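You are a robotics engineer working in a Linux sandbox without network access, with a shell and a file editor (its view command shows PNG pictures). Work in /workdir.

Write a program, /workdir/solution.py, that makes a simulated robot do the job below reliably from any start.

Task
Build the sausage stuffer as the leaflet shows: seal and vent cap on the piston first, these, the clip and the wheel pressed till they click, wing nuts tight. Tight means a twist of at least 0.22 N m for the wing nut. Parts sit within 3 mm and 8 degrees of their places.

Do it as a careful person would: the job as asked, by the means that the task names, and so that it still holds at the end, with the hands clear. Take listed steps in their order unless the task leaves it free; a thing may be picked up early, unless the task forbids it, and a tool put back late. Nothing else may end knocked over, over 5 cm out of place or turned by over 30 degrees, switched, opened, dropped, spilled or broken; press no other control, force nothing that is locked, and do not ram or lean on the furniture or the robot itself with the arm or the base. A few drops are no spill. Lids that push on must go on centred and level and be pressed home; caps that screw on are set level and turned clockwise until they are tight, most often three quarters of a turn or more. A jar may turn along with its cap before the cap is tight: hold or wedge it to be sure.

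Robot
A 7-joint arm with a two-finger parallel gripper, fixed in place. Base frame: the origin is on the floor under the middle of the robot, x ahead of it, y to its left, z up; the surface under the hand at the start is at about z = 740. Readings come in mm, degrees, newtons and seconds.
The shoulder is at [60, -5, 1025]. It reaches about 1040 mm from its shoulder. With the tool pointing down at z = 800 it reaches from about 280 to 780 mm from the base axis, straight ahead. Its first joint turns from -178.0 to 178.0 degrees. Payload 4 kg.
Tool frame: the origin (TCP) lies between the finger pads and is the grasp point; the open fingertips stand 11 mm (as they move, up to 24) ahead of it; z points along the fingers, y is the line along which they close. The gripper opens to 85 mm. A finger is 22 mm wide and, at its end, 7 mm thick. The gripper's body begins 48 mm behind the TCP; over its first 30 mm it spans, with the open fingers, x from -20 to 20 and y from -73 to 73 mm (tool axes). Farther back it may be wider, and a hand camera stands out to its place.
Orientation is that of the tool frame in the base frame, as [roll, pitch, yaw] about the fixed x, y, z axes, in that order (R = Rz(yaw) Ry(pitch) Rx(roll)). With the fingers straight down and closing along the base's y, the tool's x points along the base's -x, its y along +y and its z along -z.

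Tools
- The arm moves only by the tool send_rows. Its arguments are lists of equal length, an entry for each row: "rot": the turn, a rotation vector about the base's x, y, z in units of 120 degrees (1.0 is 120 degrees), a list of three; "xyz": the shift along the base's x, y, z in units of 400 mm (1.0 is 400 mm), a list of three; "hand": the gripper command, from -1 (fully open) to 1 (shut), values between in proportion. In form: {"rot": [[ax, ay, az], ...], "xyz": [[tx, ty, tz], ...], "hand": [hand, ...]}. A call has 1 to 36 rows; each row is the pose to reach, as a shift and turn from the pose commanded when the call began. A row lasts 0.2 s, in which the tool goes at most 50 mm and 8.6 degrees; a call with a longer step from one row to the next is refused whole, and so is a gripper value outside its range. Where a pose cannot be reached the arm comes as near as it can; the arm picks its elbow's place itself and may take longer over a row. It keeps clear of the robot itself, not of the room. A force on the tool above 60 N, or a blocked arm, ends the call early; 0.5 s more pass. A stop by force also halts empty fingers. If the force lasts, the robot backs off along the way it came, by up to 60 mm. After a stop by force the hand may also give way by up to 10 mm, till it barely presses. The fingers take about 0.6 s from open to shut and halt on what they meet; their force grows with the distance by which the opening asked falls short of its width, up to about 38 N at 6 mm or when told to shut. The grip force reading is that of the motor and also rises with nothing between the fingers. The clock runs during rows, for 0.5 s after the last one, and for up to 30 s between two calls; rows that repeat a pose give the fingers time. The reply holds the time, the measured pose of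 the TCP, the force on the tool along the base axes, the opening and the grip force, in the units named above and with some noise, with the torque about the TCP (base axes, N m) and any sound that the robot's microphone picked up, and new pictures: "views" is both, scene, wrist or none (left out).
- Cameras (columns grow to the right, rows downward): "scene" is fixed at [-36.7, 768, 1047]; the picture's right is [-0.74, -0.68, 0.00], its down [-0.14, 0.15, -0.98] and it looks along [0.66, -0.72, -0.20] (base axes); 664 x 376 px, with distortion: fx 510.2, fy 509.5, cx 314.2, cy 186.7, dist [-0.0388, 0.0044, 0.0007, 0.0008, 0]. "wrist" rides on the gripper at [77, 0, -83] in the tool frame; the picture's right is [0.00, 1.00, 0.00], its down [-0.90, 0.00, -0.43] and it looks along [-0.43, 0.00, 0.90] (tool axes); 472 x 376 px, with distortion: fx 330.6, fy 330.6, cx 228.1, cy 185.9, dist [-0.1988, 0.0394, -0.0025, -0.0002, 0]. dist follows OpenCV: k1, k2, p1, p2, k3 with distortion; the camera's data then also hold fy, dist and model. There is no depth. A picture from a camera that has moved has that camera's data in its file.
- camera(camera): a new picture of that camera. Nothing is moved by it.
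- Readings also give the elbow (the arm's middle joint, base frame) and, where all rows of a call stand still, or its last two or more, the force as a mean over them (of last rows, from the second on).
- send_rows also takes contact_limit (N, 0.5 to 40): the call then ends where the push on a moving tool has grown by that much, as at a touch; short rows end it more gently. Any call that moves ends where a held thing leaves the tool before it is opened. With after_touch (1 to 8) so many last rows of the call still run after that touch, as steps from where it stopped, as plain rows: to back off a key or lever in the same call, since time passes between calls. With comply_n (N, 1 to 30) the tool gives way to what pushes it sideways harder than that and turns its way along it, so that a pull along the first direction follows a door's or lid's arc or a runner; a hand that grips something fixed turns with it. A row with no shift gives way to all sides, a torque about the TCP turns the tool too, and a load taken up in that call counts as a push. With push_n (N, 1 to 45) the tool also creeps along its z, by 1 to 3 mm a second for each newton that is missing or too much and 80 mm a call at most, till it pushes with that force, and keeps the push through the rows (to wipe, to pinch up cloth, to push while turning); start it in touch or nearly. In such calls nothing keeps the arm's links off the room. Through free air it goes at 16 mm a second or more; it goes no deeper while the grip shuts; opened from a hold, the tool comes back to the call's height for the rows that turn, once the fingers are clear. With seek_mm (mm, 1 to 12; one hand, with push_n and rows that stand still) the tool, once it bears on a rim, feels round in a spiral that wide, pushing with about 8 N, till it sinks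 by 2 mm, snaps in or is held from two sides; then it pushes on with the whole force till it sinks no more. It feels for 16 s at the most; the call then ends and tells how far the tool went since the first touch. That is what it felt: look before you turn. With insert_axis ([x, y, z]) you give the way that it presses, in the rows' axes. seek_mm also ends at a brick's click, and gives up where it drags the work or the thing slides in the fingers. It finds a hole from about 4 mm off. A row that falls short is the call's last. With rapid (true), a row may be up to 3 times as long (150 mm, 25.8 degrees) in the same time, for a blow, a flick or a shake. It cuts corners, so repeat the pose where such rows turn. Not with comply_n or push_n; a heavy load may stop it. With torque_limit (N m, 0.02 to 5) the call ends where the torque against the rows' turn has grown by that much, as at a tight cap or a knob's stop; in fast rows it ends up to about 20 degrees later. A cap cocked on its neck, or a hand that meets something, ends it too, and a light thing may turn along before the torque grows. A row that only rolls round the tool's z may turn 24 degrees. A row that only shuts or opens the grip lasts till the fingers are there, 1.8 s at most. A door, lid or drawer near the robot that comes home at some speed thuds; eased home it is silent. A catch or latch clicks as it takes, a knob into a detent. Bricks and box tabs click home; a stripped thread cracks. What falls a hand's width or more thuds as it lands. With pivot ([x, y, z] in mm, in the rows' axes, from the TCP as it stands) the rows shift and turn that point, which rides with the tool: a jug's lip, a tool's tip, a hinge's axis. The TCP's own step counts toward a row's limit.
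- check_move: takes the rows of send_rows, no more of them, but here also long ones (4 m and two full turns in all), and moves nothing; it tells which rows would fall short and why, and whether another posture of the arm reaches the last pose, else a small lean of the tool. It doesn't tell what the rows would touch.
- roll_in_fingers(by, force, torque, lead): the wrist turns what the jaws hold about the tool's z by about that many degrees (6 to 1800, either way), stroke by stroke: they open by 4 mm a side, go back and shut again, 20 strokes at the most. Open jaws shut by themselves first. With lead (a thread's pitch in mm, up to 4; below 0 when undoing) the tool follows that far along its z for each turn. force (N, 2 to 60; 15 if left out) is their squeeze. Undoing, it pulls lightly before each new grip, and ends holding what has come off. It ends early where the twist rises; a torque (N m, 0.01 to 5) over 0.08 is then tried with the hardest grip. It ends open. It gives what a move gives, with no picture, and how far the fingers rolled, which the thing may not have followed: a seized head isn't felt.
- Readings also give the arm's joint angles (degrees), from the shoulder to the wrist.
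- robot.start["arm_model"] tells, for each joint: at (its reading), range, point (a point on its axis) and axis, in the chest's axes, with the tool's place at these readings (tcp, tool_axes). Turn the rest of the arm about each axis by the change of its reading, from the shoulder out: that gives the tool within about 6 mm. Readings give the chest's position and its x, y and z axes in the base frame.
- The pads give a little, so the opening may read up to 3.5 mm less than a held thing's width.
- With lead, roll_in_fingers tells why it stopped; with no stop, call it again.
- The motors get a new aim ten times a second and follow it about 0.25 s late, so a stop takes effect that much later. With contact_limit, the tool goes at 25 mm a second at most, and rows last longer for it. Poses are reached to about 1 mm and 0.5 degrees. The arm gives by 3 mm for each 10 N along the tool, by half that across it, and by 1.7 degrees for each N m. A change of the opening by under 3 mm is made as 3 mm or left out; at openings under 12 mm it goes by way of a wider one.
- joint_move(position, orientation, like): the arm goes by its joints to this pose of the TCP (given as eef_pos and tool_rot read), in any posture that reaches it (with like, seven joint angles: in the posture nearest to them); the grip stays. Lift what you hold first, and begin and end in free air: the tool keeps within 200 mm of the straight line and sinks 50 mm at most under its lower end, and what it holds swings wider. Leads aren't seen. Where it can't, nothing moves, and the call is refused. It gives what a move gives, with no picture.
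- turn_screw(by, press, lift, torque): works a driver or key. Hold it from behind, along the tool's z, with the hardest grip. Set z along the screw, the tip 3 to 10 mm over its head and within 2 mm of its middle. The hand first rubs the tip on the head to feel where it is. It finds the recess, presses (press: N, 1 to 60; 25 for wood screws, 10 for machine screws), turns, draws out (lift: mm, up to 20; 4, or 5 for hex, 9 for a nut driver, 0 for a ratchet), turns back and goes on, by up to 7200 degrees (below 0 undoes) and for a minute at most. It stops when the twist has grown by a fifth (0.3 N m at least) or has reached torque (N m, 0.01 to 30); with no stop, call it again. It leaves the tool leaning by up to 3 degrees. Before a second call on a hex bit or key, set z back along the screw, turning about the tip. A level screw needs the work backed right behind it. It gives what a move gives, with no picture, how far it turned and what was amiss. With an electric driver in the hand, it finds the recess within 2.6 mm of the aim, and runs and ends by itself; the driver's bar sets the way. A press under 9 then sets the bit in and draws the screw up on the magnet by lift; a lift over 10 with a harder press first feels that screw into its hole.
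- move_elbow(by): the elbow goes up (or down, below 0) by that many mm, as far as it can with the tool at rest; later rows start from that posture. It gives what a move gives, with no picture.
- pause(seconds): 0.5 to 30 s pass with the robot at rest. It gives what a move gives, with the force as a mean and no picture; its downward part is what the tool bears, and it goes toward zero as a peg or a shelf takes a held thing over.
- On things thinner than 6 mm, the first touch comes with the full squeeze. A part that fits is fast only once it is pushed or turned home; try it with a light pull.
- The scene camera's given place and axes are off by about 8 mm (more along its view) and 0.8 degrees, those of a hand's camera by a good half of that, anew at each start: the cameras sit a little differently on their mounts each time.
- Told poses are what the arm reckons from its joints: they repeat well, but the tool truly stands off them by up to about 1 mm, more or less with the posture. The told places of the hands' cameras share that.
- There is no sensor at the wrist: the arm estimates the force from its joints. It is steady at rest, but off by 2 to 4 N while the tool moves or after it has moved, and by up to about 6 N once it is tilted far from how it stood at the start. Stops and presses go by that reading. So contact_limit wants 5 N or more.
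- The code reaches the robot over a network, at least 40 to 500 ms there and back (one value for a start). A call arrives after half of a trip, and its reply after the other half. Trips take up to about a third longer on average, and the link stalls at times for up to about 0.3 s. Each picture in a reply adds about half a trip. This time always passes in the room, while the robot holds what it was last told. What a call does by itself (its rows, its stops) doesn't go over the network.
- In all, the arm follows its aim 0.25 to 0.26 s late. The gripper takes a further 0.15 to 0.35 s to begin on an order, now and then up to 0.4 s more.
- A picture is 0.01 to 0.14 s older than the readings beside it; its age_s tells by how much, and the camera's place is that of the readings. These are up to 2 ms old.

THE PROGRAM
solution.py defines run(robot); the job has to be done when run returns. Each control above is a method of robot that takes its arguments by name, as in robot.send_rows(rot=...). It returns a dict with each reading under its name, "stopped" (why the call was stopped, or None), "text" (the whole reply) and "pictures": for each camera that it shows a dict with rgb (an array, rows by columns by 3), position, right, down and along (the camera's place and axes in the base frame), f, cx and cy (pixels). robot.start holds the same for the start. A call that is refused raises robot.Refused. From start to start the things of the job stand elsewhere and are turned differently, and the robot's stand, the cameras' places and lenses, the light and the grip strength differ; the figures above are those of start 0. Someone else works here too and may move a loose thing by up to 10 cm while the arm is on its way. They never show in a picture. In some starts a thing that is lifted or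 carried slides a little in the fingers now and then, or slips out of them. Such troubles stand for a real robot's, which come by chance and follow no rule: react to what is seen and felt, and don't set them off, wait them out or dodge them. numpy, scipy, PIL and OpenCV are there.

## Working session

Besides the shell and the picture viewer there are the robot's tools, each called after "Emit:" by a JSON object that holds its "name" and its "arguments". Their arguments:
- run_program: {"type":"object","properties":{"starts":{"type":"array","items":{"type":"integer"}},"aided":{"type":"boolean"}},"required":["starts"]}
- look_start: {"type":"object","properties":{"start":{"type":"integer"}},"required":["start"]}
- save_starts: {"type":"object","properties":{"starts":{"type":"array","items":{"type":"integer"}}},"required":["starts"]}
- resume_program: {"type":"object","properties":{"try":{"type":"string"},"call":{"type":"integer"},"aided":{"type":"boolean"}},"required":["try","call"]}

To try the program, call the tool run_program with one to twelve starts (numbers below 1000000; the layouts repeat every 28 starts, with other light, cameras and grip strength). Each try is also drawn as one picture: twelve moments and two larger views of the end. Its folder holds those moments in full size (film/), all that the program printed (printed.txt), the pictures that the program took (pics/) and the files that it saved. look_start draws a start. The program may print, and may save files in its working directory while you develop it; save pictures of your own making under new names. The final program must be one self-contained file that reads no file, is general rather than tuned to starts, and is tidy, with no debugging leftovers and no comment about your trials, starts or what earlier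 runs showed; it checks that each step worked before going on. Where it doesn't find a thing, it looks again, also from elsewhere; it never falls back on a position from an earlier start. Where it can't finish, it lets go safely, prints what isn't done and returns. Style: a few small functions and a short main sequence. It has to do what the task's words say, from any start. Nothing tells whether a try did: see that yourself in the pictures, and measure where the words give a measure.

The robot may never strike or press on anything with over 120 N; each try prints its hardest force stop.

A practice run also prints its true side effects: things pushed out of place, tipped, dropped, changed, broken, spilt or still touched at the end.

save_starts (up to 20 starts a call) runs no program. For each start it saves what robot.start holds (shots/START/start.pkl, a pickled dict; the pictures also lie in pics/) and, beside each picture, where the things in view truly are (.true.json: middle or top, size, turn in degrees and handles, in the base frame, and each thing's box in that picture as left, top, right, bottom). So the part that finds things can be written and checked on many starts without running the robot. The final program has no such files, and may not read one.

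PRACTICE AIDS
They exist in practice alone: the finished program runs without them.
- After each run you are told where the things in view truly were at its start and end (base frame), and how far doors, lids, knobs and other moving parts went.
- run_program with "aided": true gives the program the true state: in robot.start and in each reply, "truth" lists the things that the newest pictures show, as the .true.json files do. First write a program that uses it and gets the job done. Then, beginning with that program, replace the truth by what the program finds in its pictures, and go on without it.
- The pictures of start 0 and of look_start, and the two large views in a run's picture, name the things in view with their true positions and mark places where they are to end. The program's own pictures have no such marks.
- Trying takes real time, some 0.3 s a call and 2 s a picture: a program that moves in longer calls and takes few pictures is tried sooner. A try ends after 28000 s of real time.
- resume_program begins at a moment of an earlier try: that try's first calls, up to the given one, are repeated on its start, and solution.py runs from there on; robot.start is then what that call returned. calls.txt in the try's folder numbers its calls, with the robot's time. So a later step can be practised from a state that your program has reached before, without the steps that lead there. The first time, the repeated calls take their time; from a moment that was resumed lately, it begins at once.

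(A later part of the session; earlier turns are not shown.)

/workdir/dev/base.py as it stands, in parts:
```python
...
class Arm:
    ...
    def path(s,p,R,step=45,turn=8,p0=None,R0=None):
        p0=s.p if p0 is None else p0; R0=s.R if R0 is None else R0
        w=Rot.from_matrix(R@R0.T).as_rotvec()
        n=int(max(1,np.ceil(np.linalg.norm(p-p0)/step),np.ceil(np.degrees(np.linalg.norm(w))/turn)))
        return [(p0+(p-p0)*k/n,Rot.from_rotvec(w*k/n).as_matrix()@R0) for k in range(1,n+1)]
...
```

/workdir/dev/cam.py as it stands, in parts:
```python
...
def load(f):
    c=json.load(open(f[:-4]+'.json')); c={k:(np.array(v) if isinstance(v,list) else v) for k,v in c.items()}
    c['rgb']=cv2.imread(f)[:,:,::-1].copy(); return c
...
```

View /workdir/tmp/a.png

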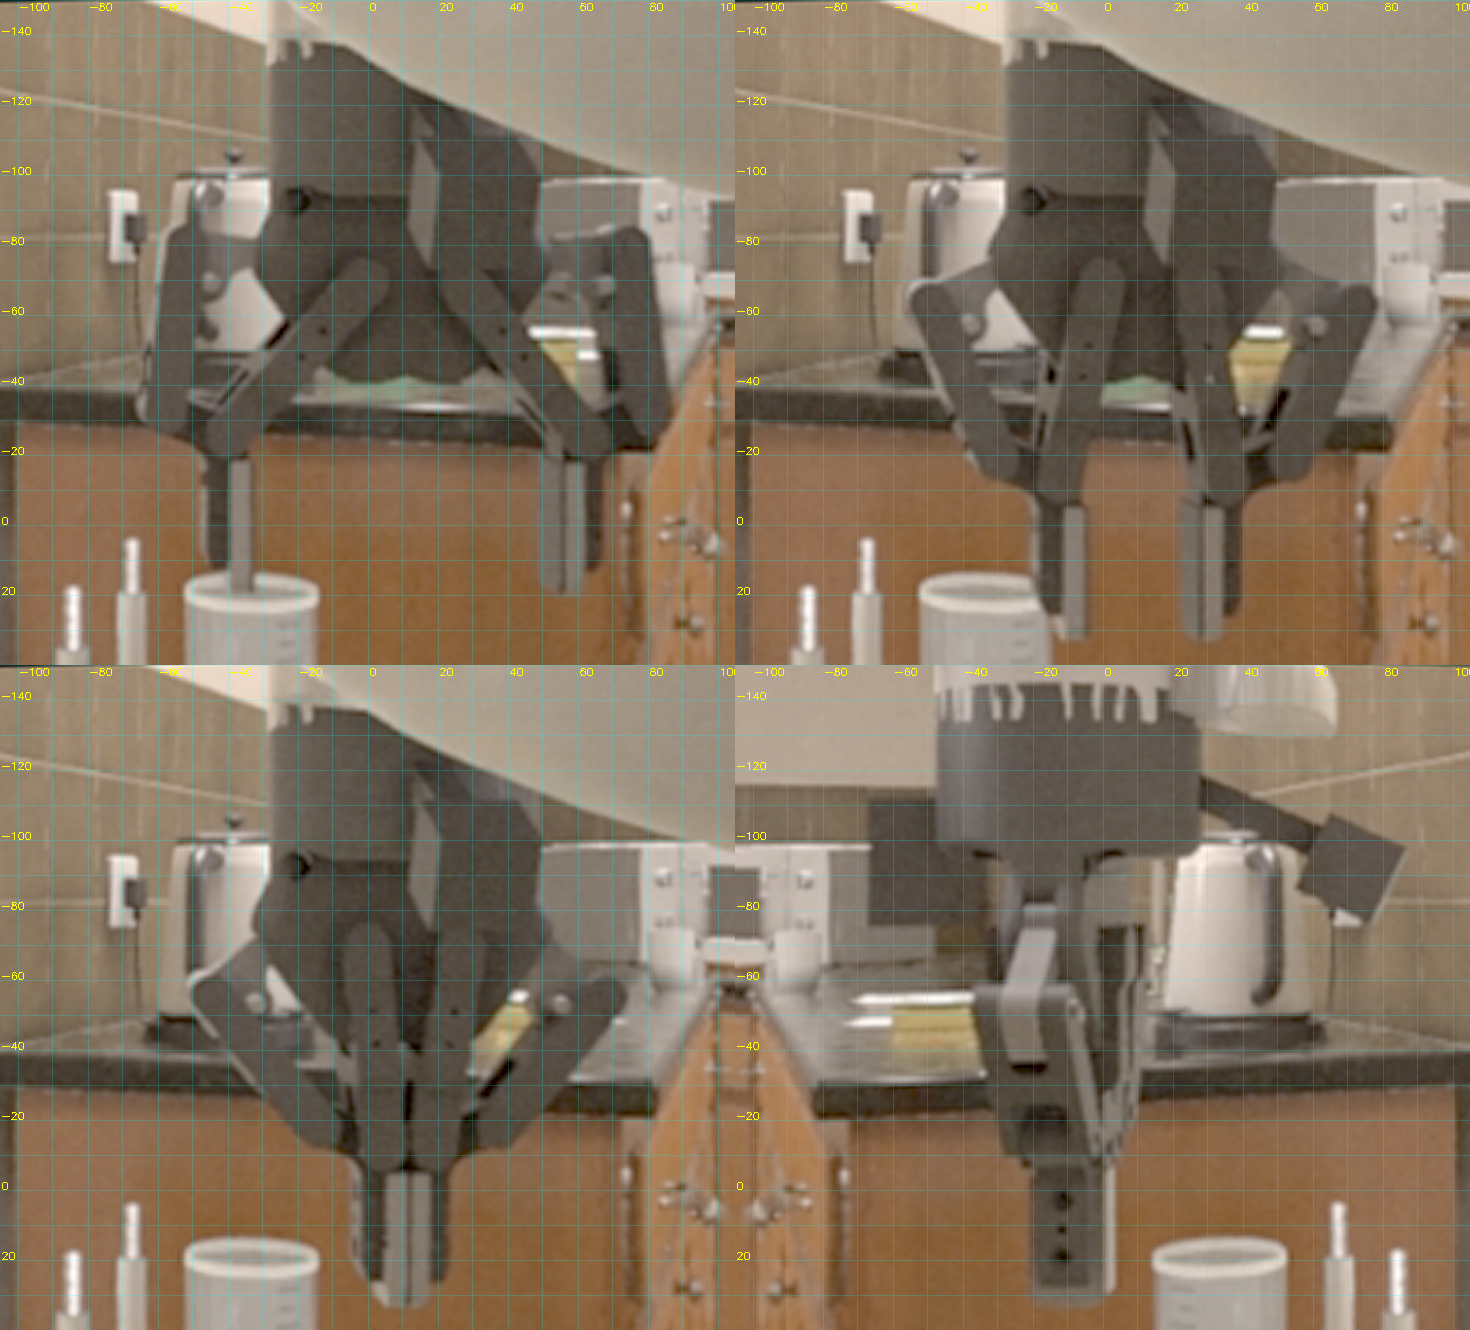

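```bash
cd /workdir; cat > dev/truths.py <<'E'
import json
def things(s):
    T={}
    for c in ('scene','wrist'):
        for t in json.load(open(f'/workdir/shots/{s%28}/pics/000_{c}.true.json'))['things']:
            T[(t['name'],tuple(t['centre']))]=t
    return list(T.values())
E
python3 - <<'E'
import sys; sys.path.insert(0,'/workdir/dev')
from truths import *; import numpy as np
for s in range(28):
    T=things(s); o=[]
    for t in T:
        n=t['name']
        if any(k in n for k in('stuff','nozzle','piston','vent','wing','wheel')):
            c=np.array(t['centre'][:2])-[60,0]; o.append(f"{n.split()[-1][:5]} {np.linalg.norm(c):.0f}")
            if 'stand' in n:
                u=np.array([np.cos(np.radians(t['yaw'])),np.sin(np.radians(t['yaw']))]); o.append('posts %.0f %.0f relyaw %.0f'%(np.linalg.norm(c+60*u),np.linalg.norm(c-60*u),t['yaw']+90-np.degrees(np.arctan2(c[1],c[0]))))
    print(s,' '.join(o))
E
```

```text
0 stand 579 posts 563 601 relyaw -19 barre 714 nozzl 451 pisto 587 cross 400 clip 464 seal 587 cap 481 nut 403 nut 375 wheel 507
1 stand 665 posts 669 666 relyaw 2 barre 810 nozzl 523 pisto 659 cross 479 clip 527 seal 697 cap 721 nut 443 nut 380 wheel 544
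2 stand 559 posts 538 585 relyaw -23 barre 740 nozzl 478 pisto 608 cross 424 clip 576 seal 578 cap 297 nut 340 nut 357 wheel 499
3 stand 606 posts 584 634 relyaw -25 barre 685 nozzl 543 pisto 603 cross 452 clip 796 seal 586 cap 331 nut 388 nut 390 wheel 471
4 stand 542 posts 521 568 relyaw -23 barre 716 nozzl 475 pisto 410 cross 319 clip 499 seal 609 cap 575 nut 566 nut 339 wheel 269
5 stand 624 posts 632 621 relyaw 5 barre 752 nozzl 552 pisto 511 cross 438 clip 562 seal 653 cap 391 nut 583 nut 446 wheel 601
6 stand 624 posts 575 676 relyaw -58 barre 784 nozzl 610 pisto 614 cross 491 clip 689 seal 792 cap 419 nut 692 nut 523 wheel 450
7 stand 650 posts 619 685 relyaw -34 barre 804 nozzl 495 pisto 450 cross 443 clip 570 seal 667 cap 396 nut 648 nut 546 wheel 596
8 stand 628 posts 587 671 relyaw -45 barre 782 nozzl 548 pisto 370 cross 621 clip 603 seal 434 cap 283 nut 472 nut 462 wheel 519
9 stand 654 posts 630 683 relyaw -26 barre 870 nozzl 655 pisto 513 cross 444 clip 620 seal 710 cap 714 nut 472 nut 382 wheel 579
10 stand 648 posts 633 667 relyaw -17 barre 802 nozzl 532 pisto 658 cross 488 clip 453 seal 726 cap 547 nut 492 nut 649 wheel 717
11 stand 576 posts 542 615 relyaw -37 barre 724 nozzl 399 pisto 595 cross 429 clip 601 seal 508 cap 353 nut 512 nut 319 wheel 698
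12 stand 649 posts 645 658 relyaw -6 barre 797 nozzl 616 pisto 656 cross 459 clip 596 seal 751 cap 362 nut 644 nut 412 wheel 553
13 stand 701 posts 676 731 relyaw -28 barre 665 nozzl 693 pisto 565 cross 537 clip 595 seal 820 cap 487 nut 540 nut 453 wheel 670
14 stand 694 posts 677 715 relyaw -19 barre 851 nozzl 544 pisto 599 cross 460 clip 672 seal 778 cap 568 nut 705 nut 691 wheel 634
15 stand 631 posts 598 667 relyaw -35 barre 798 nozzl 576 pisto 569 cross 407 clip 668 seal 740 cap 473 nut 622 nut 474 wheel 580
16 stand 654 posts 630 683 relyaw -26 barre 853 nozzl 578 pisto 665 cross 457 clip 458 seal 709 cap 560 nut 555 nut 467 wheel 386
17 stand 579 posts 563 601 relyaw -19 barre 698 nozzl 417 pisto 590 cross 377 clip 571 seal 598 cap 324 nut 426 nut 466 wheel 651
18 stand 581 posts 550 617 relyaw -34 barre 758 nozzl 521 pisto 545 cross 386 clip 356 seal 678 cap 442 nut 444 nut 429 wheel 407
19 stand 603 posts 592 620 relyaw -14 barre 783 nozzl 510 pisto 523 cross 357 clip 625 seal 621 cap 496 nut 561 nut 399 wheel 340
20 stand 589 posts 594 591 relyaw 1 barre 704 nozzl 521 pisto 623 cross 463 clip 495 seal 627 cap 457 nut 482 nut 501 wheel 712
21 stand 636 posts 618 659 relyaw -20 barre 819 nozzl 571 pisto 631 cross 500 clip 459 seal 678 cap 463 nut 476 nut 414 wheel 323
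22 stand 589 posts 567 615 relyaw -24 barre 771 nozzl 548 pisto 596 cross 512 clip 629 seal 627 cap 452 nut 366 nut 425 wheel 332
23 stand 540 posts 488 594 relyaw -63 barre 688 nozzl 526 pisto 510 cross 342 clip 420 seal 582 cap 426 nut 271 nut 297 wheel 434
24 stand 594 posts 565 628 relyaw -32 barre 712 nozzl 504 pisto 644 cross 432 clip 618 seal 676 cap 456 nut 353 nut 357 wheel 468
25 stand 691 posts 675 712 relyaw -18 barre 843 nozzl 603 pisto 495 cross 522 clip 657 seal 725 cap 569 nut 718 nut 400 wheel 714
26 stand 592 posts 565 623 relyaw -29 barre 723 nozzl 553 pisto 550 cross 435 clip 582 seal 718 cap 516 nut 433 nut 311 wheel 646
27 stand 656 posts 618 698 relyaw -42 barre 846 nozzl 568 pisto 468 cross 400 clip 716 seal 692 cap 532 nut 612 nut 531 wheel 630
```

```bash
cd /workdir; cat > dev/base.py <<'E'
import numpy as np, cv2, pickle, time
from scipy.spatial.transform import Rotation as Rot
Z=np.array([0,0,1.])
def unit(v):
    v=np.asarray(v,float); return v/np.linalg.norm(v)
def wrap(a): return (a+180)%360-180
def rz(a): return Rot.from_euler('z',a,degrees=True).as_matrix()
def rpy(a): return Rot.from_euler('xyz',a,degrees=True).as_matrix()
def hand(yaw=0,tilt=0,roll=0): return rpy([180+roll,-tilt,yaw])
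def azim(p): return np.degrees(np.arctan2(p[1],p[0]-60))
def angles(p,R):
    r,pi,y=Rot.from_matrix(R).as_euler('xyz',degrees=True); az=azim(p)
    return np.array([az+wrap(y-az),-pi,wrap(r-180)])
CAMP=np.array([77,0,-83.]); CAMA=np.array([-0.4304,0,0.9027])
SH=np.array([60,0,1025.])
def joints(p,R):
    w=p-309.6*R[:,2]-SH; d=np.linalg.norm(w)
    if not 245<d<733: return None
    j1=np.degrees(np.arctan2(w[1],w[0])); j4=np.degrees(np.arccos((d*d-420.8**2-314.4**2)/(2*420.8*314.4)))
    j2=np.degrees(np.arccos(w[2]/d)-np.arccos((d*d+420.8**2-314.4**2)/(2*d*420.8)))
    F=rpy([0,j2+j4,j1]); a,b,c=Rot.from_matrix(F.T@R).as_euler('ZYZ',degrees=True)
    if abs(a)>90: a,b,c=wrap(a+180),-b,wrap(c+180)
    return np.array([j1,j2,0,j4,-a,b,wrap(c+180)])
def reach(p,R):
    q=joints(p,R)
    return q is not None and 20<q[3]<141 and abs(q[5])<112 and abs(q[6])<165
def tip(g): return 24-57.15+np.sqrt(57.15**2-(g/2-6.2)**2)
def boxes(g):
    t=tip(g); h=g/2
    B=[(-20,20,-73,73,-95,-48),(-40,40,-40,40,-145,-100),(-62,-28,-15,15,-120,-82),(35,98,-16,16,-125,-80),(-46,46,-46,46,-355,-145),(40,80,-47,47,-170,-135)]
    for s in (1,-1):
        for b in ((-11,11,h,h+7,t-38,t),(-11,11,h,h+14,t-38,t-6),(-20,20,min(h,20),h+31,-60,t-38)):
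            B.append(b[:2]+tuple(sorted((s*b[2],s*b[3])))+b[4:])
    return np.array(B,float).reshape(-1,3,2)
def clearance(p,R,g,pts):
    B=boxes(g); q=(pts-p)@R
    d=np.linalg.norm(np.maximum(np.maximum(B[:,None,:,0]-q,q-B[:,None,:,1]),0),axis=2).min()
    low=p[2]+np.minimum(B[...,0]*R[2],B[...,1]*R[2]).sum(1).min()-740
    return min(d,low)
def cloud(T):
    out=[]
    for t in T:
        sx,sy,sz=t['size']; z0,z1=t['foot_top_z']; n=t['name']; c=np.array(t['centre'][:2]+[0])
        def blk(x0,x1,y0,y1,za,zb):
            g=np.stack(np.meshgrid(*[np.linspace(a,b,int((b-a)/12)+2) for a,b in((x0,x1),(y0,y1),(za,zb))]),-1).reshape(-1,3); out.append(g@rz(t['yaw']).T+c)
        if 'stand' in n: blk(-85,85,-61,61,740,785); blk(-72,-52,-12,22,740,909); blk(52,72,-12,22,740,909)
        elif 'stuffer piston' in n: blk(-35,35,-35,35,740,765); blk(-7,7,-7,7,740,905)
        else: blk(-sx/2,sx/2,-sy/2,sy/2,z0,z1)
        if 'stand' in n:
            for k in np.linspace(0,1,20):
                out.append(np.array([[c[0]+140+130*k,c[1]+y,740+265*k] for y in range(-230,230,20)]))
    return np.vstack(out)
class Arm:
    def __init__(s,robot):
        s.r=robot; s.last=robot.start; s.sync(); s.hand=-1. if s.last['finger_gap']>80 else 1.; s.log=[]
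    def meas(s):
        return np.array(s.last['eef_pos'],float), rpy(s.last['tool_rot'])
    def sync(s): s.p,s.R=s.meas()
    def note(s,out):
        s.last=out
        s.log.append({k:v for k,v in out.items()})
    def rows(s,poses,hands=None,**kw):
        hands=hands or [s.hand]*len(poses)
        out=s.r.send_rows(rot=[list(Rot.from_matrix(R@s.R.T).as_rotvec(degrees=True)/120) for p,R in poses],xyz=[list((p-s.p)/400) for p,R in poses],hand=list(hands),**kw)
        s.note(out); s.hand=hands[-1]
        if out['stopped'] or 'out of reach' in out['text'] or any(k in kw for k in('push_n','comply_n')): s.sync(); s.show('!')
        else: s.p,s.R=poses[-1]
        return out
    def path(s,p,R,step=45,turn=7,p0=None,R0=None):
        p0=s.p if p0 is None else p0; R0=s.R if R0 is None else R0
        a0,a1=angles(p0,R0),angles(p,R)
        n=int(max(1,np.ceil(np.linalg.norm(p-p0)/step),np.ceil(np.linalg.norm(a1-a0)/turn)))
        return [(p0+(p-p0)*k/n,hand(*(a0+(a1-a0)*k/n))) for k in range(1,n+1)]
    def run(s,P,**kw):
        while len(P)>36:
            o=s.rows(P[:36]); P=P[36:]
            if o['stopped']: return o
        return s.rows(P,**kw)
    def move(s,p=None,R=None,step=45,turn=7,settle=0,**kw):
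        p=s.p if p is None else np.array(p,float); R=s.R if R is None else R
        return s.run(s.path(p,R,step,turn)+[(p,R)]*settle,**kw)
    def over(s,p,R,z=975,**kw):
        a=np.array([*s.p[:2],max(z,s.p[2])]); b=np.array([*p[:2],max(z,p[2])])
        while not reach(a,s.R) and a[2]>s.p[2] and a[0]>400: a[:2]*=.98
        while not reach(b,R) and b[0]>400: b[:2]*=.98
        return s.run(s.path(a,s.R)+s.path(b,R,p0=a)+s.path(p,R,p0=b,R0=R)+[(p,R)]*2,**kw)
    def grip(s,gap,n=2,**kw):
        return s.rows([(s.p,s.R)]*n,[float(np.clip(1-2*gap/85,-1,1))]*n,**kw)
    def show(s,tag=''):
        o=s.last; print(tag,'t',o['t'],'pos',o['eef_pos'],'rot',o['tool_rot'],'F',o['contact_force'],'T',o['ft_torque'],'gap',o['finger_gap'],'gf',o['gripper_force'],{k:v for k,v in o.items() if k not in KNOWN})
KNOWN={'t','eef_pos','tool_rot','contact_force','ft_torque','finger_gap','gripper_force','stopped','text','pictures','truth','joint angles','elbow','chest position','chest axes','arm_model',"joints allow a turn about the tool's z of"}
def truth(o,name):
    return [t for t in o['truth'] if t['name']==name]
def viewpose(target,dist,yaw,tilt):
    R=hand(yaw,tilt); c=np.array(target,float)-R@CAMA*dist
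    return c-R@CAMP,R
E
cat > dev/e3.py <<'E'
def run(robot):
    a=Arm(robot); T=robot.start['truth']; pts=cloud(T)
    print(joints(a.p,a.R),robot.start['joint angles'])
    a.move([450,100,1030],hand(azim([450,100]),0)); print(joints(a.p,a.R),a.last['joint angles'])
    meta=[]
    for t in T:
        n=t['name']
        if not any(k in n for k in('stuff','nozzle','piston','vent','wing','wheel')): continue
        c=np.array(t['centre']); tg=[(c,150)]
        if 'stand' in n: tg=[(np.array([*c[:2],755]),230),(np.array([*c[:2],830]),260),(np.array([*c[:2],765])+rz(t['yaw'])@[0,-45,0],150),(np.array([*c[:2],895])+rz(t['yaw'])@[62,0,0],150)]
        if 'stuffer piston' in n: tg=[(np.array([*c[:2],755]),170),(np.array([*c[:2],895]),145)]
        if 'barrel' in n: tg=[(c,210)]
        if 'cross' in n: tg=[(c,180)]
        for c,d in tg:
            got=[]
            for tilt,yaws,cnt in ((25,(0,40,-40,90,-90),1),(-15,(0,90,-90,150,-150,45,-45),2),(80,(0,70,-70,35,-35,110,-110),2)):
                k=0
                for y in yaws:
                    if k>=cnt: break
                    p,R=viewpose(c,d,azim(c)+y,tilt)
                    if reach(p,R) and min(clearance(p+Z*h,R,85,pts) for h in range(0,240,20))>6:
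                        o=a.over(p,R,z=1000,views='wrist'); k+=1
                        print(n,len(meta),tilt,y,np.round(joints(p,R)),o['joint angles'])
                        meta.append(dict(name=n,target=c,cam=o['pictures']['wrist'],p=o['eef_pos'],r=o['tool_rot'],truth=t))
                        if o['stopped']: pickle.dump(meta,open('meta.pkl','wb')); return
    pickle.dump(meta,open('meta.pkl','wb'))
E
cat dev/base.py dev/e3.py > solution.py
```

```text
(no output)
```

Emit:
{"name": "run_program", "arguments": {"starts": [4], "aided": true}}

```text
start 4: the program crashed; ended at 199 s after 40 calls; force stops 0; side effects: none; picture: runs/006_start4/film.png
truly, at the start (base frame, mm): stuffer stand middle [537.0, 257.0, 824.0], turned -85.0 degrees; stuffer barrel middle [559.0, 513.0, 797.0], turned -140.0 degrees; stuffing nozzle middle [395.0, 337.0, 751.0], turned -88.0 degrees; stuffer piston middle [469.0, 30.0, 822.0], turned 25.0 degrees; stuffer crosshead middle [371.0, 69.0, 751.0], turned -119.0 degrees; nozzle clip middle [363.0, 397.0, 748.0], turned 48.0 degrees; piston seal middle [481.0, 440.0, 745.0], turned 13.0 degrees; vent cap middle [630.0, 77.0, 746.0], turned -150.0 degrees; wing nut middle [312.0, 507.0, 750.0], turned 105.0 degrees; wing nut middle [303.0, 237.0, 750.0], turned 54.0 degrees; hand wheel middle [320.0, -68.0, 752.0], turned 98.0 degrees; yellow sprouting tier middle [395.0, -169.0, 761.0], turned 61.0 degrees; orange sprouting tier middle [571.0, -194.0, 761.0], turned 11.0 degrees; siphon cap middle [417.0, -308.0, 751.0], turned -89.0 degrees; wooden lid knob middle [348.0, -324.0, 754.0], turned -89.0 degrees; siphon cap middle [418.0, -368.0, 751.0], turned -89.0 degrees
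truly, at the end (base frame, mm): stuffer stand middle [537.0, 257.0, 824.0], turned -85.0 degrees; stuffer barrel middle [559.0, 513.0, 797.0], turned -140.0 degrees; stuffing nozzle middle [395.0, 337.0, 751.0], turned -88.0 degrees; stuffer piston middle [469.0, 30.0, 822.0], turned 25.0 degrees; stuffer crosshead middle [371.0, 69.0, 751.0], turned -119.0 degrees; nozzle clip middle [321.0, 345.0, 748.0], turned 49.0 degrees; piston seal middle [481.0, 440.0, 745.0], turned 13.0 degrees; vent cap middle [630.0, 77.0, 746.0], turned -150.0 degrees; wing nut middle [312.0, 507.0, 750.0], turned 105.0 degrees; wing nut middle [303.0, 237.0, 750.0], turned 54.0 degrees; hand wheel middle [320.0, -68.0, 752.0], turned 98.0 degrees; leaflet middle [783.0, 268.0, 873.0], turned -89.0 degrees; orange sprouting tier middle [571.0, -194.0, 761.0], turned 11.0 degrees; yellow sprouting tier middle [395.0, -169.0, 761.0], turned 61.0 degrees
[-179.9, 15.0, 90.3] F [-0.3, 1.1, -0.5] T [-0.22, -0.02, 0.06] gap 85.3 gf 0.1 {'out of reach, approached as far as the arm can': 'row 11 (row 11: joint 6, 7 at its end (1 is at the shoulder); short by 1.0 mm and 4.0 degrees)'}
nozzle clip 31 -15 90 [ 62.  44.   0.  93.  20.  48. -66.] [29.7, 62.6, -90.1, 61.9, -115.9, -117.6, 175.5]
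piston seal 32 25 0 [ 46.  42.   0. 107.   0.   6.   0.] [7.1, 70.8, -73.7, 105.4, -79.8, -60.0, 108.2]
! t 173.4 pos [463.7, 422.8, 999.0] rot [-179.9, -14.6, 85.7] F [-0.8, 0.3, 1.1] T [-0.06, 0.28, -0.11] gap 85.3 gf 0.0 {'out of reach, approached as far as the arm can': 'row 12 (row 12: joint 7 at its end (1 is at the shoulder); short by 1.0 mm and 6.0 degrees)'}
piston seal 33 -15 150 [  51.   47.    0.   86.   14.   36. -135.] [15.2, 79.0, -124.0, 72.0, -89.5, -111.0, 175.6]
piston seal 34 -15 -150 [ 42.  47.   0.  86. -14.  36. 135.] [9.3, 70.1, -71.8, 84.1, -109.5, -60.1, -12.1]
vent cap 35 25 0 [  8.  40.   0. 113.   0.   2.   0.] [-34.9, 81.5, -87.5, 111.6, -73.4, -76.6, 107.3]
vent cap 36 -15 -90 [ -0.  51.   0.  75. -18.  57.  72.] [-30.0, 77.7, -80.7, 73.2, -117.8, -77.0, 58.3]
! t 198.8 pos [627.9, 76.2, 999.6] rot [179.7, 14.8, 22.3] F [-0.1, -0.8, 0.2] T [0.23, 0.12, 0.04] gap 85.3 gf 0.1 {'out of reach, approached as far as the arm can': 'row 21 (row 21: joint 6, 7 at its end (1 is at the shoulder); short by 1.0 mm and 5.0 degrees)'}
Traceback (most recent call last):
  File "solution.py", line 118, in run
    o=a.over(p,R,z=1000,views='wrist'); k+=1
  File "solution.py", line 86, in over
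    return s.run(s.path(a,s.R)+s.path(b,R,p0=a)+s.path(p,R,p0=b,R0=R)+[(p,R)]*2,**kw)
           ~~~~~^^^^^^^^^^^^^^^^^^^^^^^^^^^^^^^^^^^^^^^^^^^^^^^^^^^^^^^^^^^^^^^^^^^^^
  File "solution.py", line 78, in run
    return s.rows(P,**kw)
           ~~~~~~^^^^^^^^
  File "solution.py", line 64, in rows
    out=s.r.send_rows(rot=[list(Rot.from_matrix(R@s.R.T).as_rotvec(degrees=True)/120) for p,R in poses],xyz=[list((p-s.p)/400) for p,R in poses],hand=list(hands),**kw)
Refused: row 1 steps farther than a row can; nothing moved
```

```bash
cd /workdir; cut -c1-200 runs/006_start4/printed.txt | head -30
```

```text
[-1.50450184e+01  1.07277049e+01  0.00000000e+00  8.70128244e+01
  4.77083202e-15  8.22594707e+01  1.64954982e+02] [15.1, 11.7, 38.2, 88.0, -7.3, 82.9, -156.6]
[14.38139459 14.09153862  0.         93.21659624 -0.         72.69186514
  0.        ] [15.4, 14.2, 1.4, 93.1, -0.2, 72.9, 0.6]
stuffer stand 0 -15 150 [  37.   30.    0.  105.   17.   34. -128.] [19.8, 32.3, -25.0, 104.6, 37.4, 39.9, 110.2]
stuffer stand 1 80 70 [ -17.   76.    0.   75.  -63.   93. -154.] [-33.4, 81.9, -32.3, 73.7, -36.8, 75.5, 139.0]
! t 24.0 pos [494.0, 198.9, 1000.4] rot [-179.5, -80.0, 50.4] F [-0.9, 3.0, 3.6] T [-0.45, 0.56, -0.5] gap 85.3 gf 0.1 {'out of reach, approached as far as the arm can': 'row 13 (row 13: joint 4, 7 at
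stuffer stand 2 80 -35 [ 80.  72.   0. 124. -84. -81.  17.] [2.4, 35.6, 15.4, 144.9, -118.5, 87.5, 175.2]
stuffer stand 3 25 0 [ 28.  16.   0. 107.   0.  33.   0.] [60.3, 17.9, 41.6, 107.8, -24.6, 35.7, 22.7]
stuffer stand 4 -15 90 [ 44.  38.   0.  68.  15.  78. -71.] [56.2, 39.3, 23.8, 68.6, 0.0, 76.8, 81.2]
stuffer stand 5 -15 -90 [ 13.  38.   0.  68. -15.  78.  71.] [37.7, 45.1, 52.8, 69.5, -46.3, 90.7, -49.5]
stuffer stand 6 80 70 [ -19.   66.    0.   77.  -62.   98. -147.] [-28.3, 67.8, -17.3, 77.0, -50.8, 87.8, 141.6]
! t 51.4 pos [511.7, 202.2, 1000.3] rot [-179.8, -79.8, 46.5] F [-1.4, 3.3, 3.3] T [-0.3, 0.54, -0.48] gap 85.3 gf 0.1 {'out of reach, approached as far as the arm can': 'row 11 (row 11: joint 4, 7 at
stuffer stand 7 80 -70 [ 76.  66.   0.  77.  62.  98. 147.] [4.6, 35.2, 12.5, 145.0, -127.0, 85.3, 175.3]
stuffer stand 8 25 0 [ 30.  32.   0. 127.  -0.  -4.  -0.] [26.9, 32.4, -4.4, 126.7, -28.9, -4.5, 29.4]
stuffer stand 9 -15 150 [  36.   35.    0.  108.   20.   26. -127.] [37.4, 35.3, 2.5, 107.6, 16.7, 25.9, 130.5]
stuffer stand 10 25 0 [ 22.  17.   0. 115.   0.  23.   0.] [40.8, 17.3, 24.0, 116.0, -20.2, 24.2, 19.5]
stuffer stand 11 -15 0 [22. 45.  0. 59.  0. 91.  0.] [34.6, 46.3, 29.0, 59.9, -17.9, 93.0, 12.7]
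stuffer stand 12 -15 90 [ 31.  34.   0.  79.  16.  70. -75.] [38.6, 34.6, 13.4, 79.2, 7.8, 68.6, 81.6]
stuffer stand 13 80 -35 [ 64.  57.   0. 132. -76. -82.   8.] [49.3, 59.5, -19.3, 131.4, -73.5, -98.7, -4.1]
stuffer barrel 14 25 0 [46. 42.  0. 79.  0. 35.  0.] [17.2, 56.8, -61.3, 77.2, -113.7, -54.2, 138.7]
! t 96.8 pos [532.8, 492.3, 999.2] rot [-179.7, -18.2, 71.8] F [-0.7, 0.7, 0.5] T [-0.02, 0.12, 0.02] gap 85.3 gf 0.0 {'out of reach, approached as far as the arm can': 'row 8 (row 8: joint 7 at its e
stuffer barrel 15 -15 150 [  51.   49.    0.   60.   10.   59. -140.] [19.8, 72.1, -107.0, 53.3, -93.7, -95.8, 175.3]
! t 101.7 pos [540.8, 480.1, 999.4] rot [-179.6, 0.3, -26.3] F [-0.8, 0.4, 0.0] T [0.1, -0.02, 0.18] gap 85.3 gf 0.1 {'out of reach, approached as far as the arm can': 'row 16 (row 16: joint 4 at its 
stuffer barrel 16 -15 -150 [ 40.  49.   0.  60. -10.  59. 140.] [45.3, 68.3, -96.4, 1.4, -84.6, -111.6, 106.8]
stuffer barrel 17 80 0 [ 46.  67.   0. 127.  -0. -95.   0.] [4.3, 92.1, -55.2, 126.1, 14.7, -86.5, 63.8]
stuffer barrel 18 80 -70 [ 79.  88.   0.  33.  74.  96. 122.] [71.7, 91.3, -34.6, 31.7, -71.7, -107.5, 57.6]
stuffing nozzle 19 25 0 [ 45.  33.   0. 132.  -0. -10.   0.] [2.4, 55.7, -65.3, 130.8, -72.2, -48.9, 83.7]
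stuffing nozzle 20 -15 0 [45. 48.  0. 81. -0. 65.  0.] [14.9, 68.4, -68.0, 79.9, -126.2, -85.2, 140.2]
! t 124.7 pos [394.4, 337.7, 999.5] rot [179.9, 14.7, 88.5] F [0.3, 0.0, 0.4] T [0.04, 0.26, 0.11] gap 85.3 gf 0.0 {'out of reach, approached as far as the arm can': 'row 12 (row 12: joint 6, 7 at its
```

```bash
cd /workdir; python3 - <<'E'
s=open('dev/base.py').read()
s=s.replace("return np.array([j1,j2,0,j4,-a,b,wrap(c+180)])","return np.array([j1,j2,0,j4,-a,b,-wrap(c+180)])")
i=s.index("    def over(s"); j=s.index("    def grip(s")
s=s[:i]+'''    def jump(s,p,R):
        out=s.r.joint_move(position=list(map(float,p)),orientation=list(Rot.from_matrix(R).as_euler('xyz',degrees=True)),like=list(joints(p,R)))
        s.note(out); s.p,s.R=np.array(p,float),R
        if out['stopped']: s.sync(); s.show('!')
        return out
    def lifted(s,p,R,z):
        a=np.array([*p[:2],max(z,p[2])])
        out=unit([a[0]-60,a[1],0]); w=a-309.6*R[:,2]-SH
        for k in range(60):
            for sg in(-1,1):
                if reach(a+sg*k*5*out,R): return a+sg*k*5*out
    def over(s,p,R,z=1000,**kw):
        a=s.lifted(s.p,s.R,z); b=s.lifted(p,R,z)
        if np.linalg.norm(a-s.p)>1: s.move(a)
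        s.jump(b,R)
        return s.move(p,R,settle=2,**kw)
'''+s[j:]
open('dev/base.py','w').write(s)
s=open('dev/e3.py').read()
s=s.replace("a.move([450,100,1030],hand(azim([450,100]),0));","o=a.jump(np.array([450,100,1030.]),hand(azim([450,100]),0)); print(o['text']);")
s=s.replace("o['joint angles'])\n                        meta","o['joint angles'],(o['eef_pos']-p).round(1),(angles(p,rpy(o['tool_rot']))-angles(p,R)).round(1))\n                        meta")
open('dev/e3.py','w').write(s)
E
cat dev/base.py dev/e3.py > solution.py
```

```text
(no output)
```

Emit:
{"name": "run_program", "arguments": {"starts": [4], "aided": true}}

```text
start 4: the program crashed; ended at 98 s after 26 calls; force stops 0; side effects: none; picture: runs/007_start4/film.png
truly, at the start (base frame, mm): stuffer stand middle [537.0, 257.0, 824.0], turned -85.0 degrees; stuffer barrel middle [559.0, 513.0, 797.0], turned -140.0 degrees; stuffing nozzle middle [395.0, 337.0, 751.0], turned -88.0 degrees; stuffer piston middle [469.0, 30.0, 822.0], turned 25.0 degrees; stuffer crosshead middle [371.0, 69.0, 751.0], turned -119.0 degrees; nozzle clip middle [363.0, 397.0, 748.0], turned 48.0 degrees; piston seal middle [481.0, 440.0, 745.0], turned 13.0 degrees; vent cap middle [630.0, 77.0, 746.0], turned -150.0 degrees; wing nut middle [312.0, 507.0, 750.0], turned 105.0 degrees; wing nut middle [303.0, 237.0, 750.0], turned 54.0 degrees; hand wheel middle [320.0, -68.0, 752.0], turned 98.0 degrees; yellow sprouting tier middle [395.0, -169.0, 761.0], turned 61.0 degrees; orange sprouting tier middle [571.0, -194.0, 761.0], turned 11.0 degrees; siphon cap middle [417.0, -308.0, 751.0], turned -89.0 degrees; wooden lid knob middle [348.0, -324.0, 754.0], turned -89.0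 degrees; siphon cap middle [418.0, -368.0, 751.0], turned -89.0 degrees
truly, at the end (base frame, mm): stuffer stand middle [537.0, 257.0, 824.0], turned -85.0 degrees; stuffer barrel middle [559.0, 513.0, 797.0], turned -140.0 degrees; stuffing nozzle middle [395.0, 337.0, 751.0], turned -88.0 degrees; stuffer piston middle [469.0, 30.0, 822.0], turned 25.0 degrees; stuffer crosshead middle [371.0, 69.0, 751.0], turned -119.0 degrees; nozzle clip middle [363.0, 397.0, 748.0], turned 48.0 degrees; piston seal middle [481.0, 440.0, 745.0], turned 13.0 degrees; vent cap middle [630.0, 77.0, 746.0], turned -150.0 degrees; wing nut middle [312.0, 507.0, 750.0], turned 105.0 degrees; wing nut middle [303.0, 237.0, 750.0], turned 54.0 degrees; hand wheel middle [320.0, -68.0, 752.0], turned 98.0 degrees; leaflet middle [783.0, 268.0, 873.0], turned -89.0 degrees
07e+01 -1.64954982e+02] [15.1, 11.7, 38.2, 88.0, -7.3, 82.9, -156.6]
t: 8.6
eef_pos: [449.9, 99.6, 1030.0]
tool_rot: [179.9, 0.1, 14.1]
contact_force: [0.4, -1.0, 1.6]
ft_torque: [0.34, 0.16, 0.07]
finger_gap: 85.3
gripper_force: 0.0
joint angles: [14.1, 14.1, -0.3, 93.1, 0.2, 72.9, -0.2]
elbow: [161.0, 20.1, 1432.9]
chest position: [0.0, 0.2, 1025.0]
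chest axes: [[1.0, 0.0, 0.0], [0.0, 1.0, 0.0], [0.0, 0.0, 1.0]]
[ 1.43813946e+01  1.40915386e+01  0.00000000e+00  9.32165962e+01
  1.27222187e-14  7.26918651e+01 -0.00000000e+00] [14.1, 14.1, -0.3, 93.1, 0.2, 72.9, -0.2]
stuffer stand 0 -15 150 [ 37.  30.   0. 105.  17.  34. 128.] [37.7, 29.7, 1.1, 105.1, 15.4, 34.5, 129.8] [-0.3 -0.2 -0.2] [0.3 0.2 0. ]
stuffer stand 1 80 70 [-17.  76.   0.  75. -63.  93. 154.] [-17.6, 76.2, -1.4, 74.4, -62.0, 92.3, 153.2] [-0.1  0.2 -0.7] [ 0.6 -0.  -0.3]
stuffer stand 2 80 -35 [ 80.  72.   0. 124. -84. -81. -17.] [80.8, 72.3, 1.6, 124.6, -83.5, -79.9, -17.3] [-0.6 -0.1 -0.3] [-0.3  0.   0.5]
stuffer stand 3 25 0 [ 28.  16.   0. 107.   0.  33.  -0.] [28.4, 15.5, 0.3, 106.7, -0.3, 33.0, 0.3] [-0.6 -0.4  0.2] [-0.  -0.1  0. ]
stuffer stand 4 -15 90 [44. 38.  0. 68. 15. 78. 71.] [43.1, 38.4, -1.7, 68.0, 15.9, 78.4, 69.9] [-0.1 -0.5  0. ] [-0.1 -0.1 -0.1]
stuffer stand 5 -15 -90 [ 13.  38.   0.  68. -15.  78. -71.] [13.0, 38.3, 1.2, 68.1, -15.4, 78.2, -69.7] [-0.1 -0.4 -0.2] [0.3 0.1 0.1]
stuffer stand 6 80 70 [-19.  66.   0.  77. -62.  98. 147.] [-20.0, 66.1, -1.9, 76.9, -60.6, 96.6, 146.8] [ 0.5  0.1 -0.1] [ 0.1 -0.1  0. ]
stuffer stand 7 80 -70 [  76.   66.    0.   77.   62.   98. -147.] [76.2, 66.0, 1.4, 77.0, 61.2, 96.8, -146.6] [ 0.2 -0.4  0.2] [ 1.6  0.  -1.7]
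Traceback (most recent call last):
  File "solution.py", line 129, in run
    o=a.over(p,R,z=1000,views='wrist'); k+=1
  File "solution.py", line 96, in over
    s.jump(b,R)
    ~~~~~~^^^^^
  File "solution.py", line 83, in jump
    out=s.r.joint_move(position=list(map(float,p)),orientation=list(Rot.from_matrix(R).as_euler('xyz',degrees=True)),like=list(joints(p,R)))
Refused: it found no way there; nothing moved
```

```bash
cd /workdir; python3 - <<'E'
s=open('dev/base.py').read()
s=s.replace("        s.jump(b,R)\n","""        for q,Q in s.path(b,R,400,70): s.jump(s.lifted(q,Q,z),Q)\n""")
open('dev/base.py','w').write(s)
E
cat dev/base.py dev/e3.py > solution.py
```

```text
(no output)
```

Emit:
{"name": "run_program", "arguments": {"starts": [4], "aided": true}}

```text
start 4: the program ran to its end; ended at 566 s after 199 calls; force stops 0; side effects: none; picture: runs/008_start4/film.png
truly, at the start (base frame, mm): stuffer stand middle [537.0, 257.0, 824.0], turned -85.0 degrees; stuffer barrel middle [559.0, 513.0, 797.0], turned -140.0 degrees; stuffing nozzle middle [395.0, 337.0, 751.0], turned -88.0 degrees; stuffer piston middle [469.0, 30.0, 822.0], turned 25.0 degrees; stuffer crosshead middle [371.0, 69.0, 751.0], turned -119.0 degrees; nozzle clip middle [363.0, 397.0, 748.0], turned 48.0 degrees; piston seal middle [481.0, 440.0, 745.0], turned 13.0 degrees; vent cap middle [630.0, 77.0, 746.0], turned -150.0 degrees; wing nut middle [312.0, 507.0, 750.0], turned 105.0 degrees; wing nut middle [303.0, 237.0, 750.0], turned 54.0 degrees; hand wheel middle [320.0, -68.0, 752.0], turned 98.0 degrees; yellow sprouting tier middle [395.0, -169.0, 761.0], turned 61.0 degrees; orange sprouting tier middle [571.0, -194.0, 761.0], turned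 11.0 degrees; siphon cap middle [417.0, -308.0, 751.0], turned -89.0 degrees; wooden lid knob middle [348.0, -324.0, 754.0], turned -89.0 degrees; siphon cap middle [418.0, -368.0, 751.0], turned -89.0 degrees
truly, at the end (base frame, mm): stuffer stand middle [537.0, 257.0, 824.0], turned -85.0 degrees; stuffer barrel middle [559.0, 513.0, 797.0], turned -140.0 degrees; stuffer piston middle [469.0, 30.0, 822.0], turned 25.0 degrees; stuffer crosshead middle [371.0, 69.0, 751.0], turned -119.0 degrees; nozzle clip middle [401.0, 478.0, 748.0], turned 47.0 degrees; vent cap middle [630.0, 77.0, 746.0], turned -150.0 degrees; wing nut middle [312.0, 507.0, 750.0], turned 105.0 degrees; wing nut middle [303.0, 237.0, 750.0], turned 54.0 degrees; hand wheel middle [320.0, -68.0, 752.0], turned 98.0 degrees; yellow sprouting tier middle [395.0, -169.0, 761.0], turned 61.0 degrees; wooden lid knob middle [348.0, -324.0, 754.0], turned -89.0 degrees; siphon cap middle [417.0, -308.0, 751.0], turned -89.0 degrees; orange sprouting tier middle [571.0, -194.0, 761.0], turned 11.0 degrees; siphon cap middle [418.0, -368.0, 751.0], turned -89.0 degrees; filler stopper middle [349.0, -414.0, 752.0], turned -89.0 degrees; sprouter catch bowl middle [543.0, -366.0, 765.0], turned -89.0 degrees
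5 90 [ 30.  26.   0. 126.  25.  36.  51.] [30.7, 25.9, 1.0, 125.7, 24.7, 35.3, 51.8] [ 0.3 -0.5  0. ] [ 0.1 -0.1 -0.1]
nozzle clip 29 25 40 [ 37.  38.   0. 118. -66.  23. 117.] [24.2, 39.6, -17.3, 117.2, -43.7, 14.3, 98.1] [-0.  -0.7  0.1] [0.2 0.  0.2]
nozzle clip 30 -15 0 [53. 51.  0. 75. -0. 68. -0.] [52.6, 51.3, 0.5, 75.2, -0.6, 68.5, 0.7] [ 0.2  0.2 -0. ] [0.1 0.  0.2]
nozzle clip 31 -15 90 [62. 44.  0. 93. 20. 48. 66.] [62.8, 43.5, 1.8, 93.3, 18.7, 47.0, 68.0] [ 0.5 -0.3 -0. ] [ 0.2  0.  -0.1]
piston seal 32 25 0 [ 46.  42.   0. 107.   0.   6.  -0.] [45.9, 42.1, -0.2, 106.9, 0.1, 5.9, 0.1] [ 0.1 -0.6 -0.1] [-0.1  0.1  0. ]
piston seal 33 -15 150 [ 51.  47.   0.  86.  14.  36. 135.] [50.0, 47.2, -0.5, 85.4, 14.5, 35.9, 135.1] [-0.  -0.6 -0.4] [ 0.   0.2 -0.1]
piston seal 34 -15 -150 [  42.   47.    0.   86.  -14.   36. -135.] [40.9, 47.3, -1.3, 85.2, -13.2, 36.0, -135.5] [ 0.8 -0.4 -0.2] [-0.1  0.1 -0.2]
vent cap 35 25 0 [  8.  40.   0. 113.   0.   2.  -0.] [7.4, 39.7, -0.1, 113.4, 0.6, 2.0, -0.4] [ 0.  -0.6 -0.6] [-0.1 -0.   0. ]
vent cap 36 -15 -90 [ -0.  51.   0.  75. -18.  57. -72.] [-0.2, 51.6, 0.5, 75.1, -18.1, 57.0, -71.3] [ 0.5 -0.4 -0. ] [ 0.1  0.1 -0.1]
vent cap 37 -15 150 [ 12.  44.   0.  93.  16.  32. 132.] [12.6, 43.8, 0.8, 93.1, 15.1, 31.5, 133.3] [ 0.1 -0.5 -0.5] [-0.3  0.  -0.1]
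wing nut 38 25 0 [ 64.  38.   0. 115.   0.   1.  -0.] [63.2, 38.5, -0.1, 115.2, 0.0, 1.3, 0.4] [ 0.3 -0.8 -0.2] [ 0.1  0.  -0.1]
wing nut 39 -15 0 [64. 60.  0. 56.  0. 80. -0.] [63.3, 59.6, -0.5, 55.7, 0.6, 79.5, -0.1] [ 0.  -0.2  0.6] [ 0.1  0.1 -0.1]
wing nut 40 -15 90 [72. 50.  0. 77. 18. 56. 71.] [71.6, 50.2, -0.1, 77.3, 18.2, 56.0, 71.4] [0.1 0.1 0.2] [0.1 0.  0.1]
wing nut 41 25 90 [ 18.  37.   0. 120. -36.  41. 147.] [14.9, 37.1, -4.6, 119.5, -32.0, 39.4, 143.1] [-0.   0.3  0.6] [-0.2  0.1  0.2]
wing nut 42 -15 0 [ 44.  36.   0. 110.   0.  48.  -0.] [43.4, 36.1, -1.0, 110.4, 0.8, 48.6, -0.6] [ 0.2 -0.5  0.1] [ 0.  -0.1  0. ]
wing nut 43 -15 90 [ 58.  31.   0. 124.  28.  32.  52.] [59.6, 30.6, 2.4, 124.2, 26.6, 31.4, 53.4] [0.1 0.2 0.1] [ 0.1 -0.1 -0.2]
hand wheel 44 25 -90 [  17.   33.    0.  131.   38.   36. -157.] [20.3, 33.0, 5.2, 131.2, 34.3, 34.0, -152.0] [-0.4  0.1  0.2] [-0.1 -0.1 -0.2]
hand wheel 45 -15 0 [-15.  30.   0. 124.  -0.  41.  -0.] [-14.6, 30.4, 0.5, 123.7, -0.4, 40.9, 0.5] [-0.1 -0.3  0.3] [-0.2  0.   0.1]
hand wheel 46 -15 90 [  2.  26.   0. 136.  34.  27.  42.] [6.3, 25.7, 5.6, 136.4, 29.4, 25.1, 46.8] [-0.5  0.1 -0.1] [0.2 0.  0. ]
```

```bash
cd /workdir; ls runs/008_start4; cat > dev/v.py <<'E'
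import pickle,sys,cv2,numpy as np
M=pickle.load(open(sys.argv[1],'rb')); idx=eval(sys.argv[2]); cols=int(sys.argv[3]); sc=float(sys.argv[4]); crop=int(sys.argv[5]) if len(sys.argv)>5 else 0
ims=[]
for i in idx:
    im=M[i]['cam']['rgb'][:,:,::-1]
    if crop: im=im[186-crop:186+crop,228-crop:228+crop]
    im=(255*(im/255.)**.75).astype(np.uint8)
    im=cv2.resize(im,None,fx=sc,fy=sc,interpolation=cv2.INTER_CUBIC); cv2.putText(im,str(i),(4,16),0,0.6,(0,255,255),1); ims.append(im)
while len(ims)%cols: ims.append(np.zeros_like(ims[0]))
cv2.imwrite('/workdir/tmp/a.png',np.vstack([np.hstack(ims[i:i+cols]) for i in range(0,len(ims),cols)]))
E
python3 dev/v.py runs/008_start4/meta.pkl "range(12)" 4 1
```

```text
calls.txt
film
film.png
meta.pkl
pics
printed.txt
solution.py
```

View /workdir/tmp/a.png

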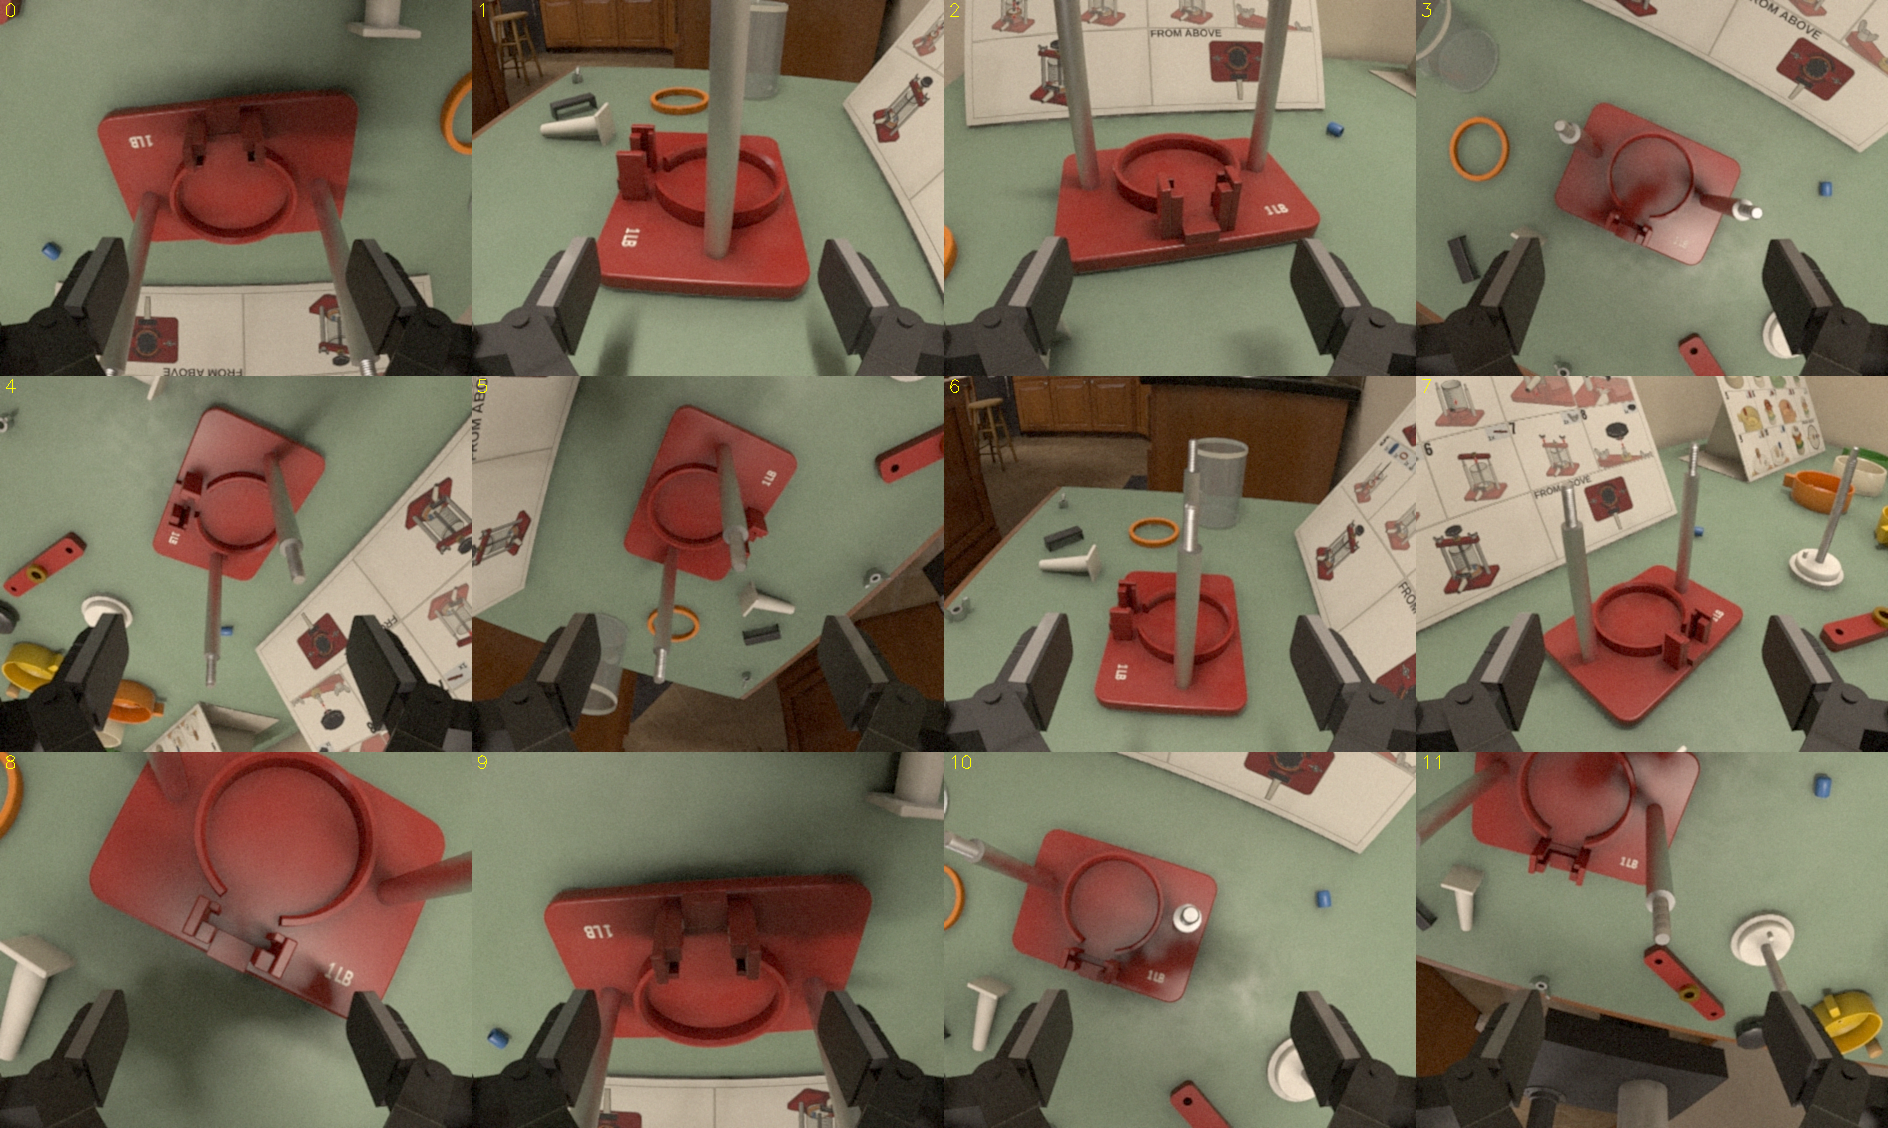

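```bash
cd /workdir; python3 dev/v.py runs/008_start4/meta.pkl "range(14,29)" 5 1.1 175; cp tmp/a.png tmp/b.png;  python3 dev/v.py runs/008_start4/meta.pkl "range(29,47)" 6 1.8 90
```

```text
(no output)
```

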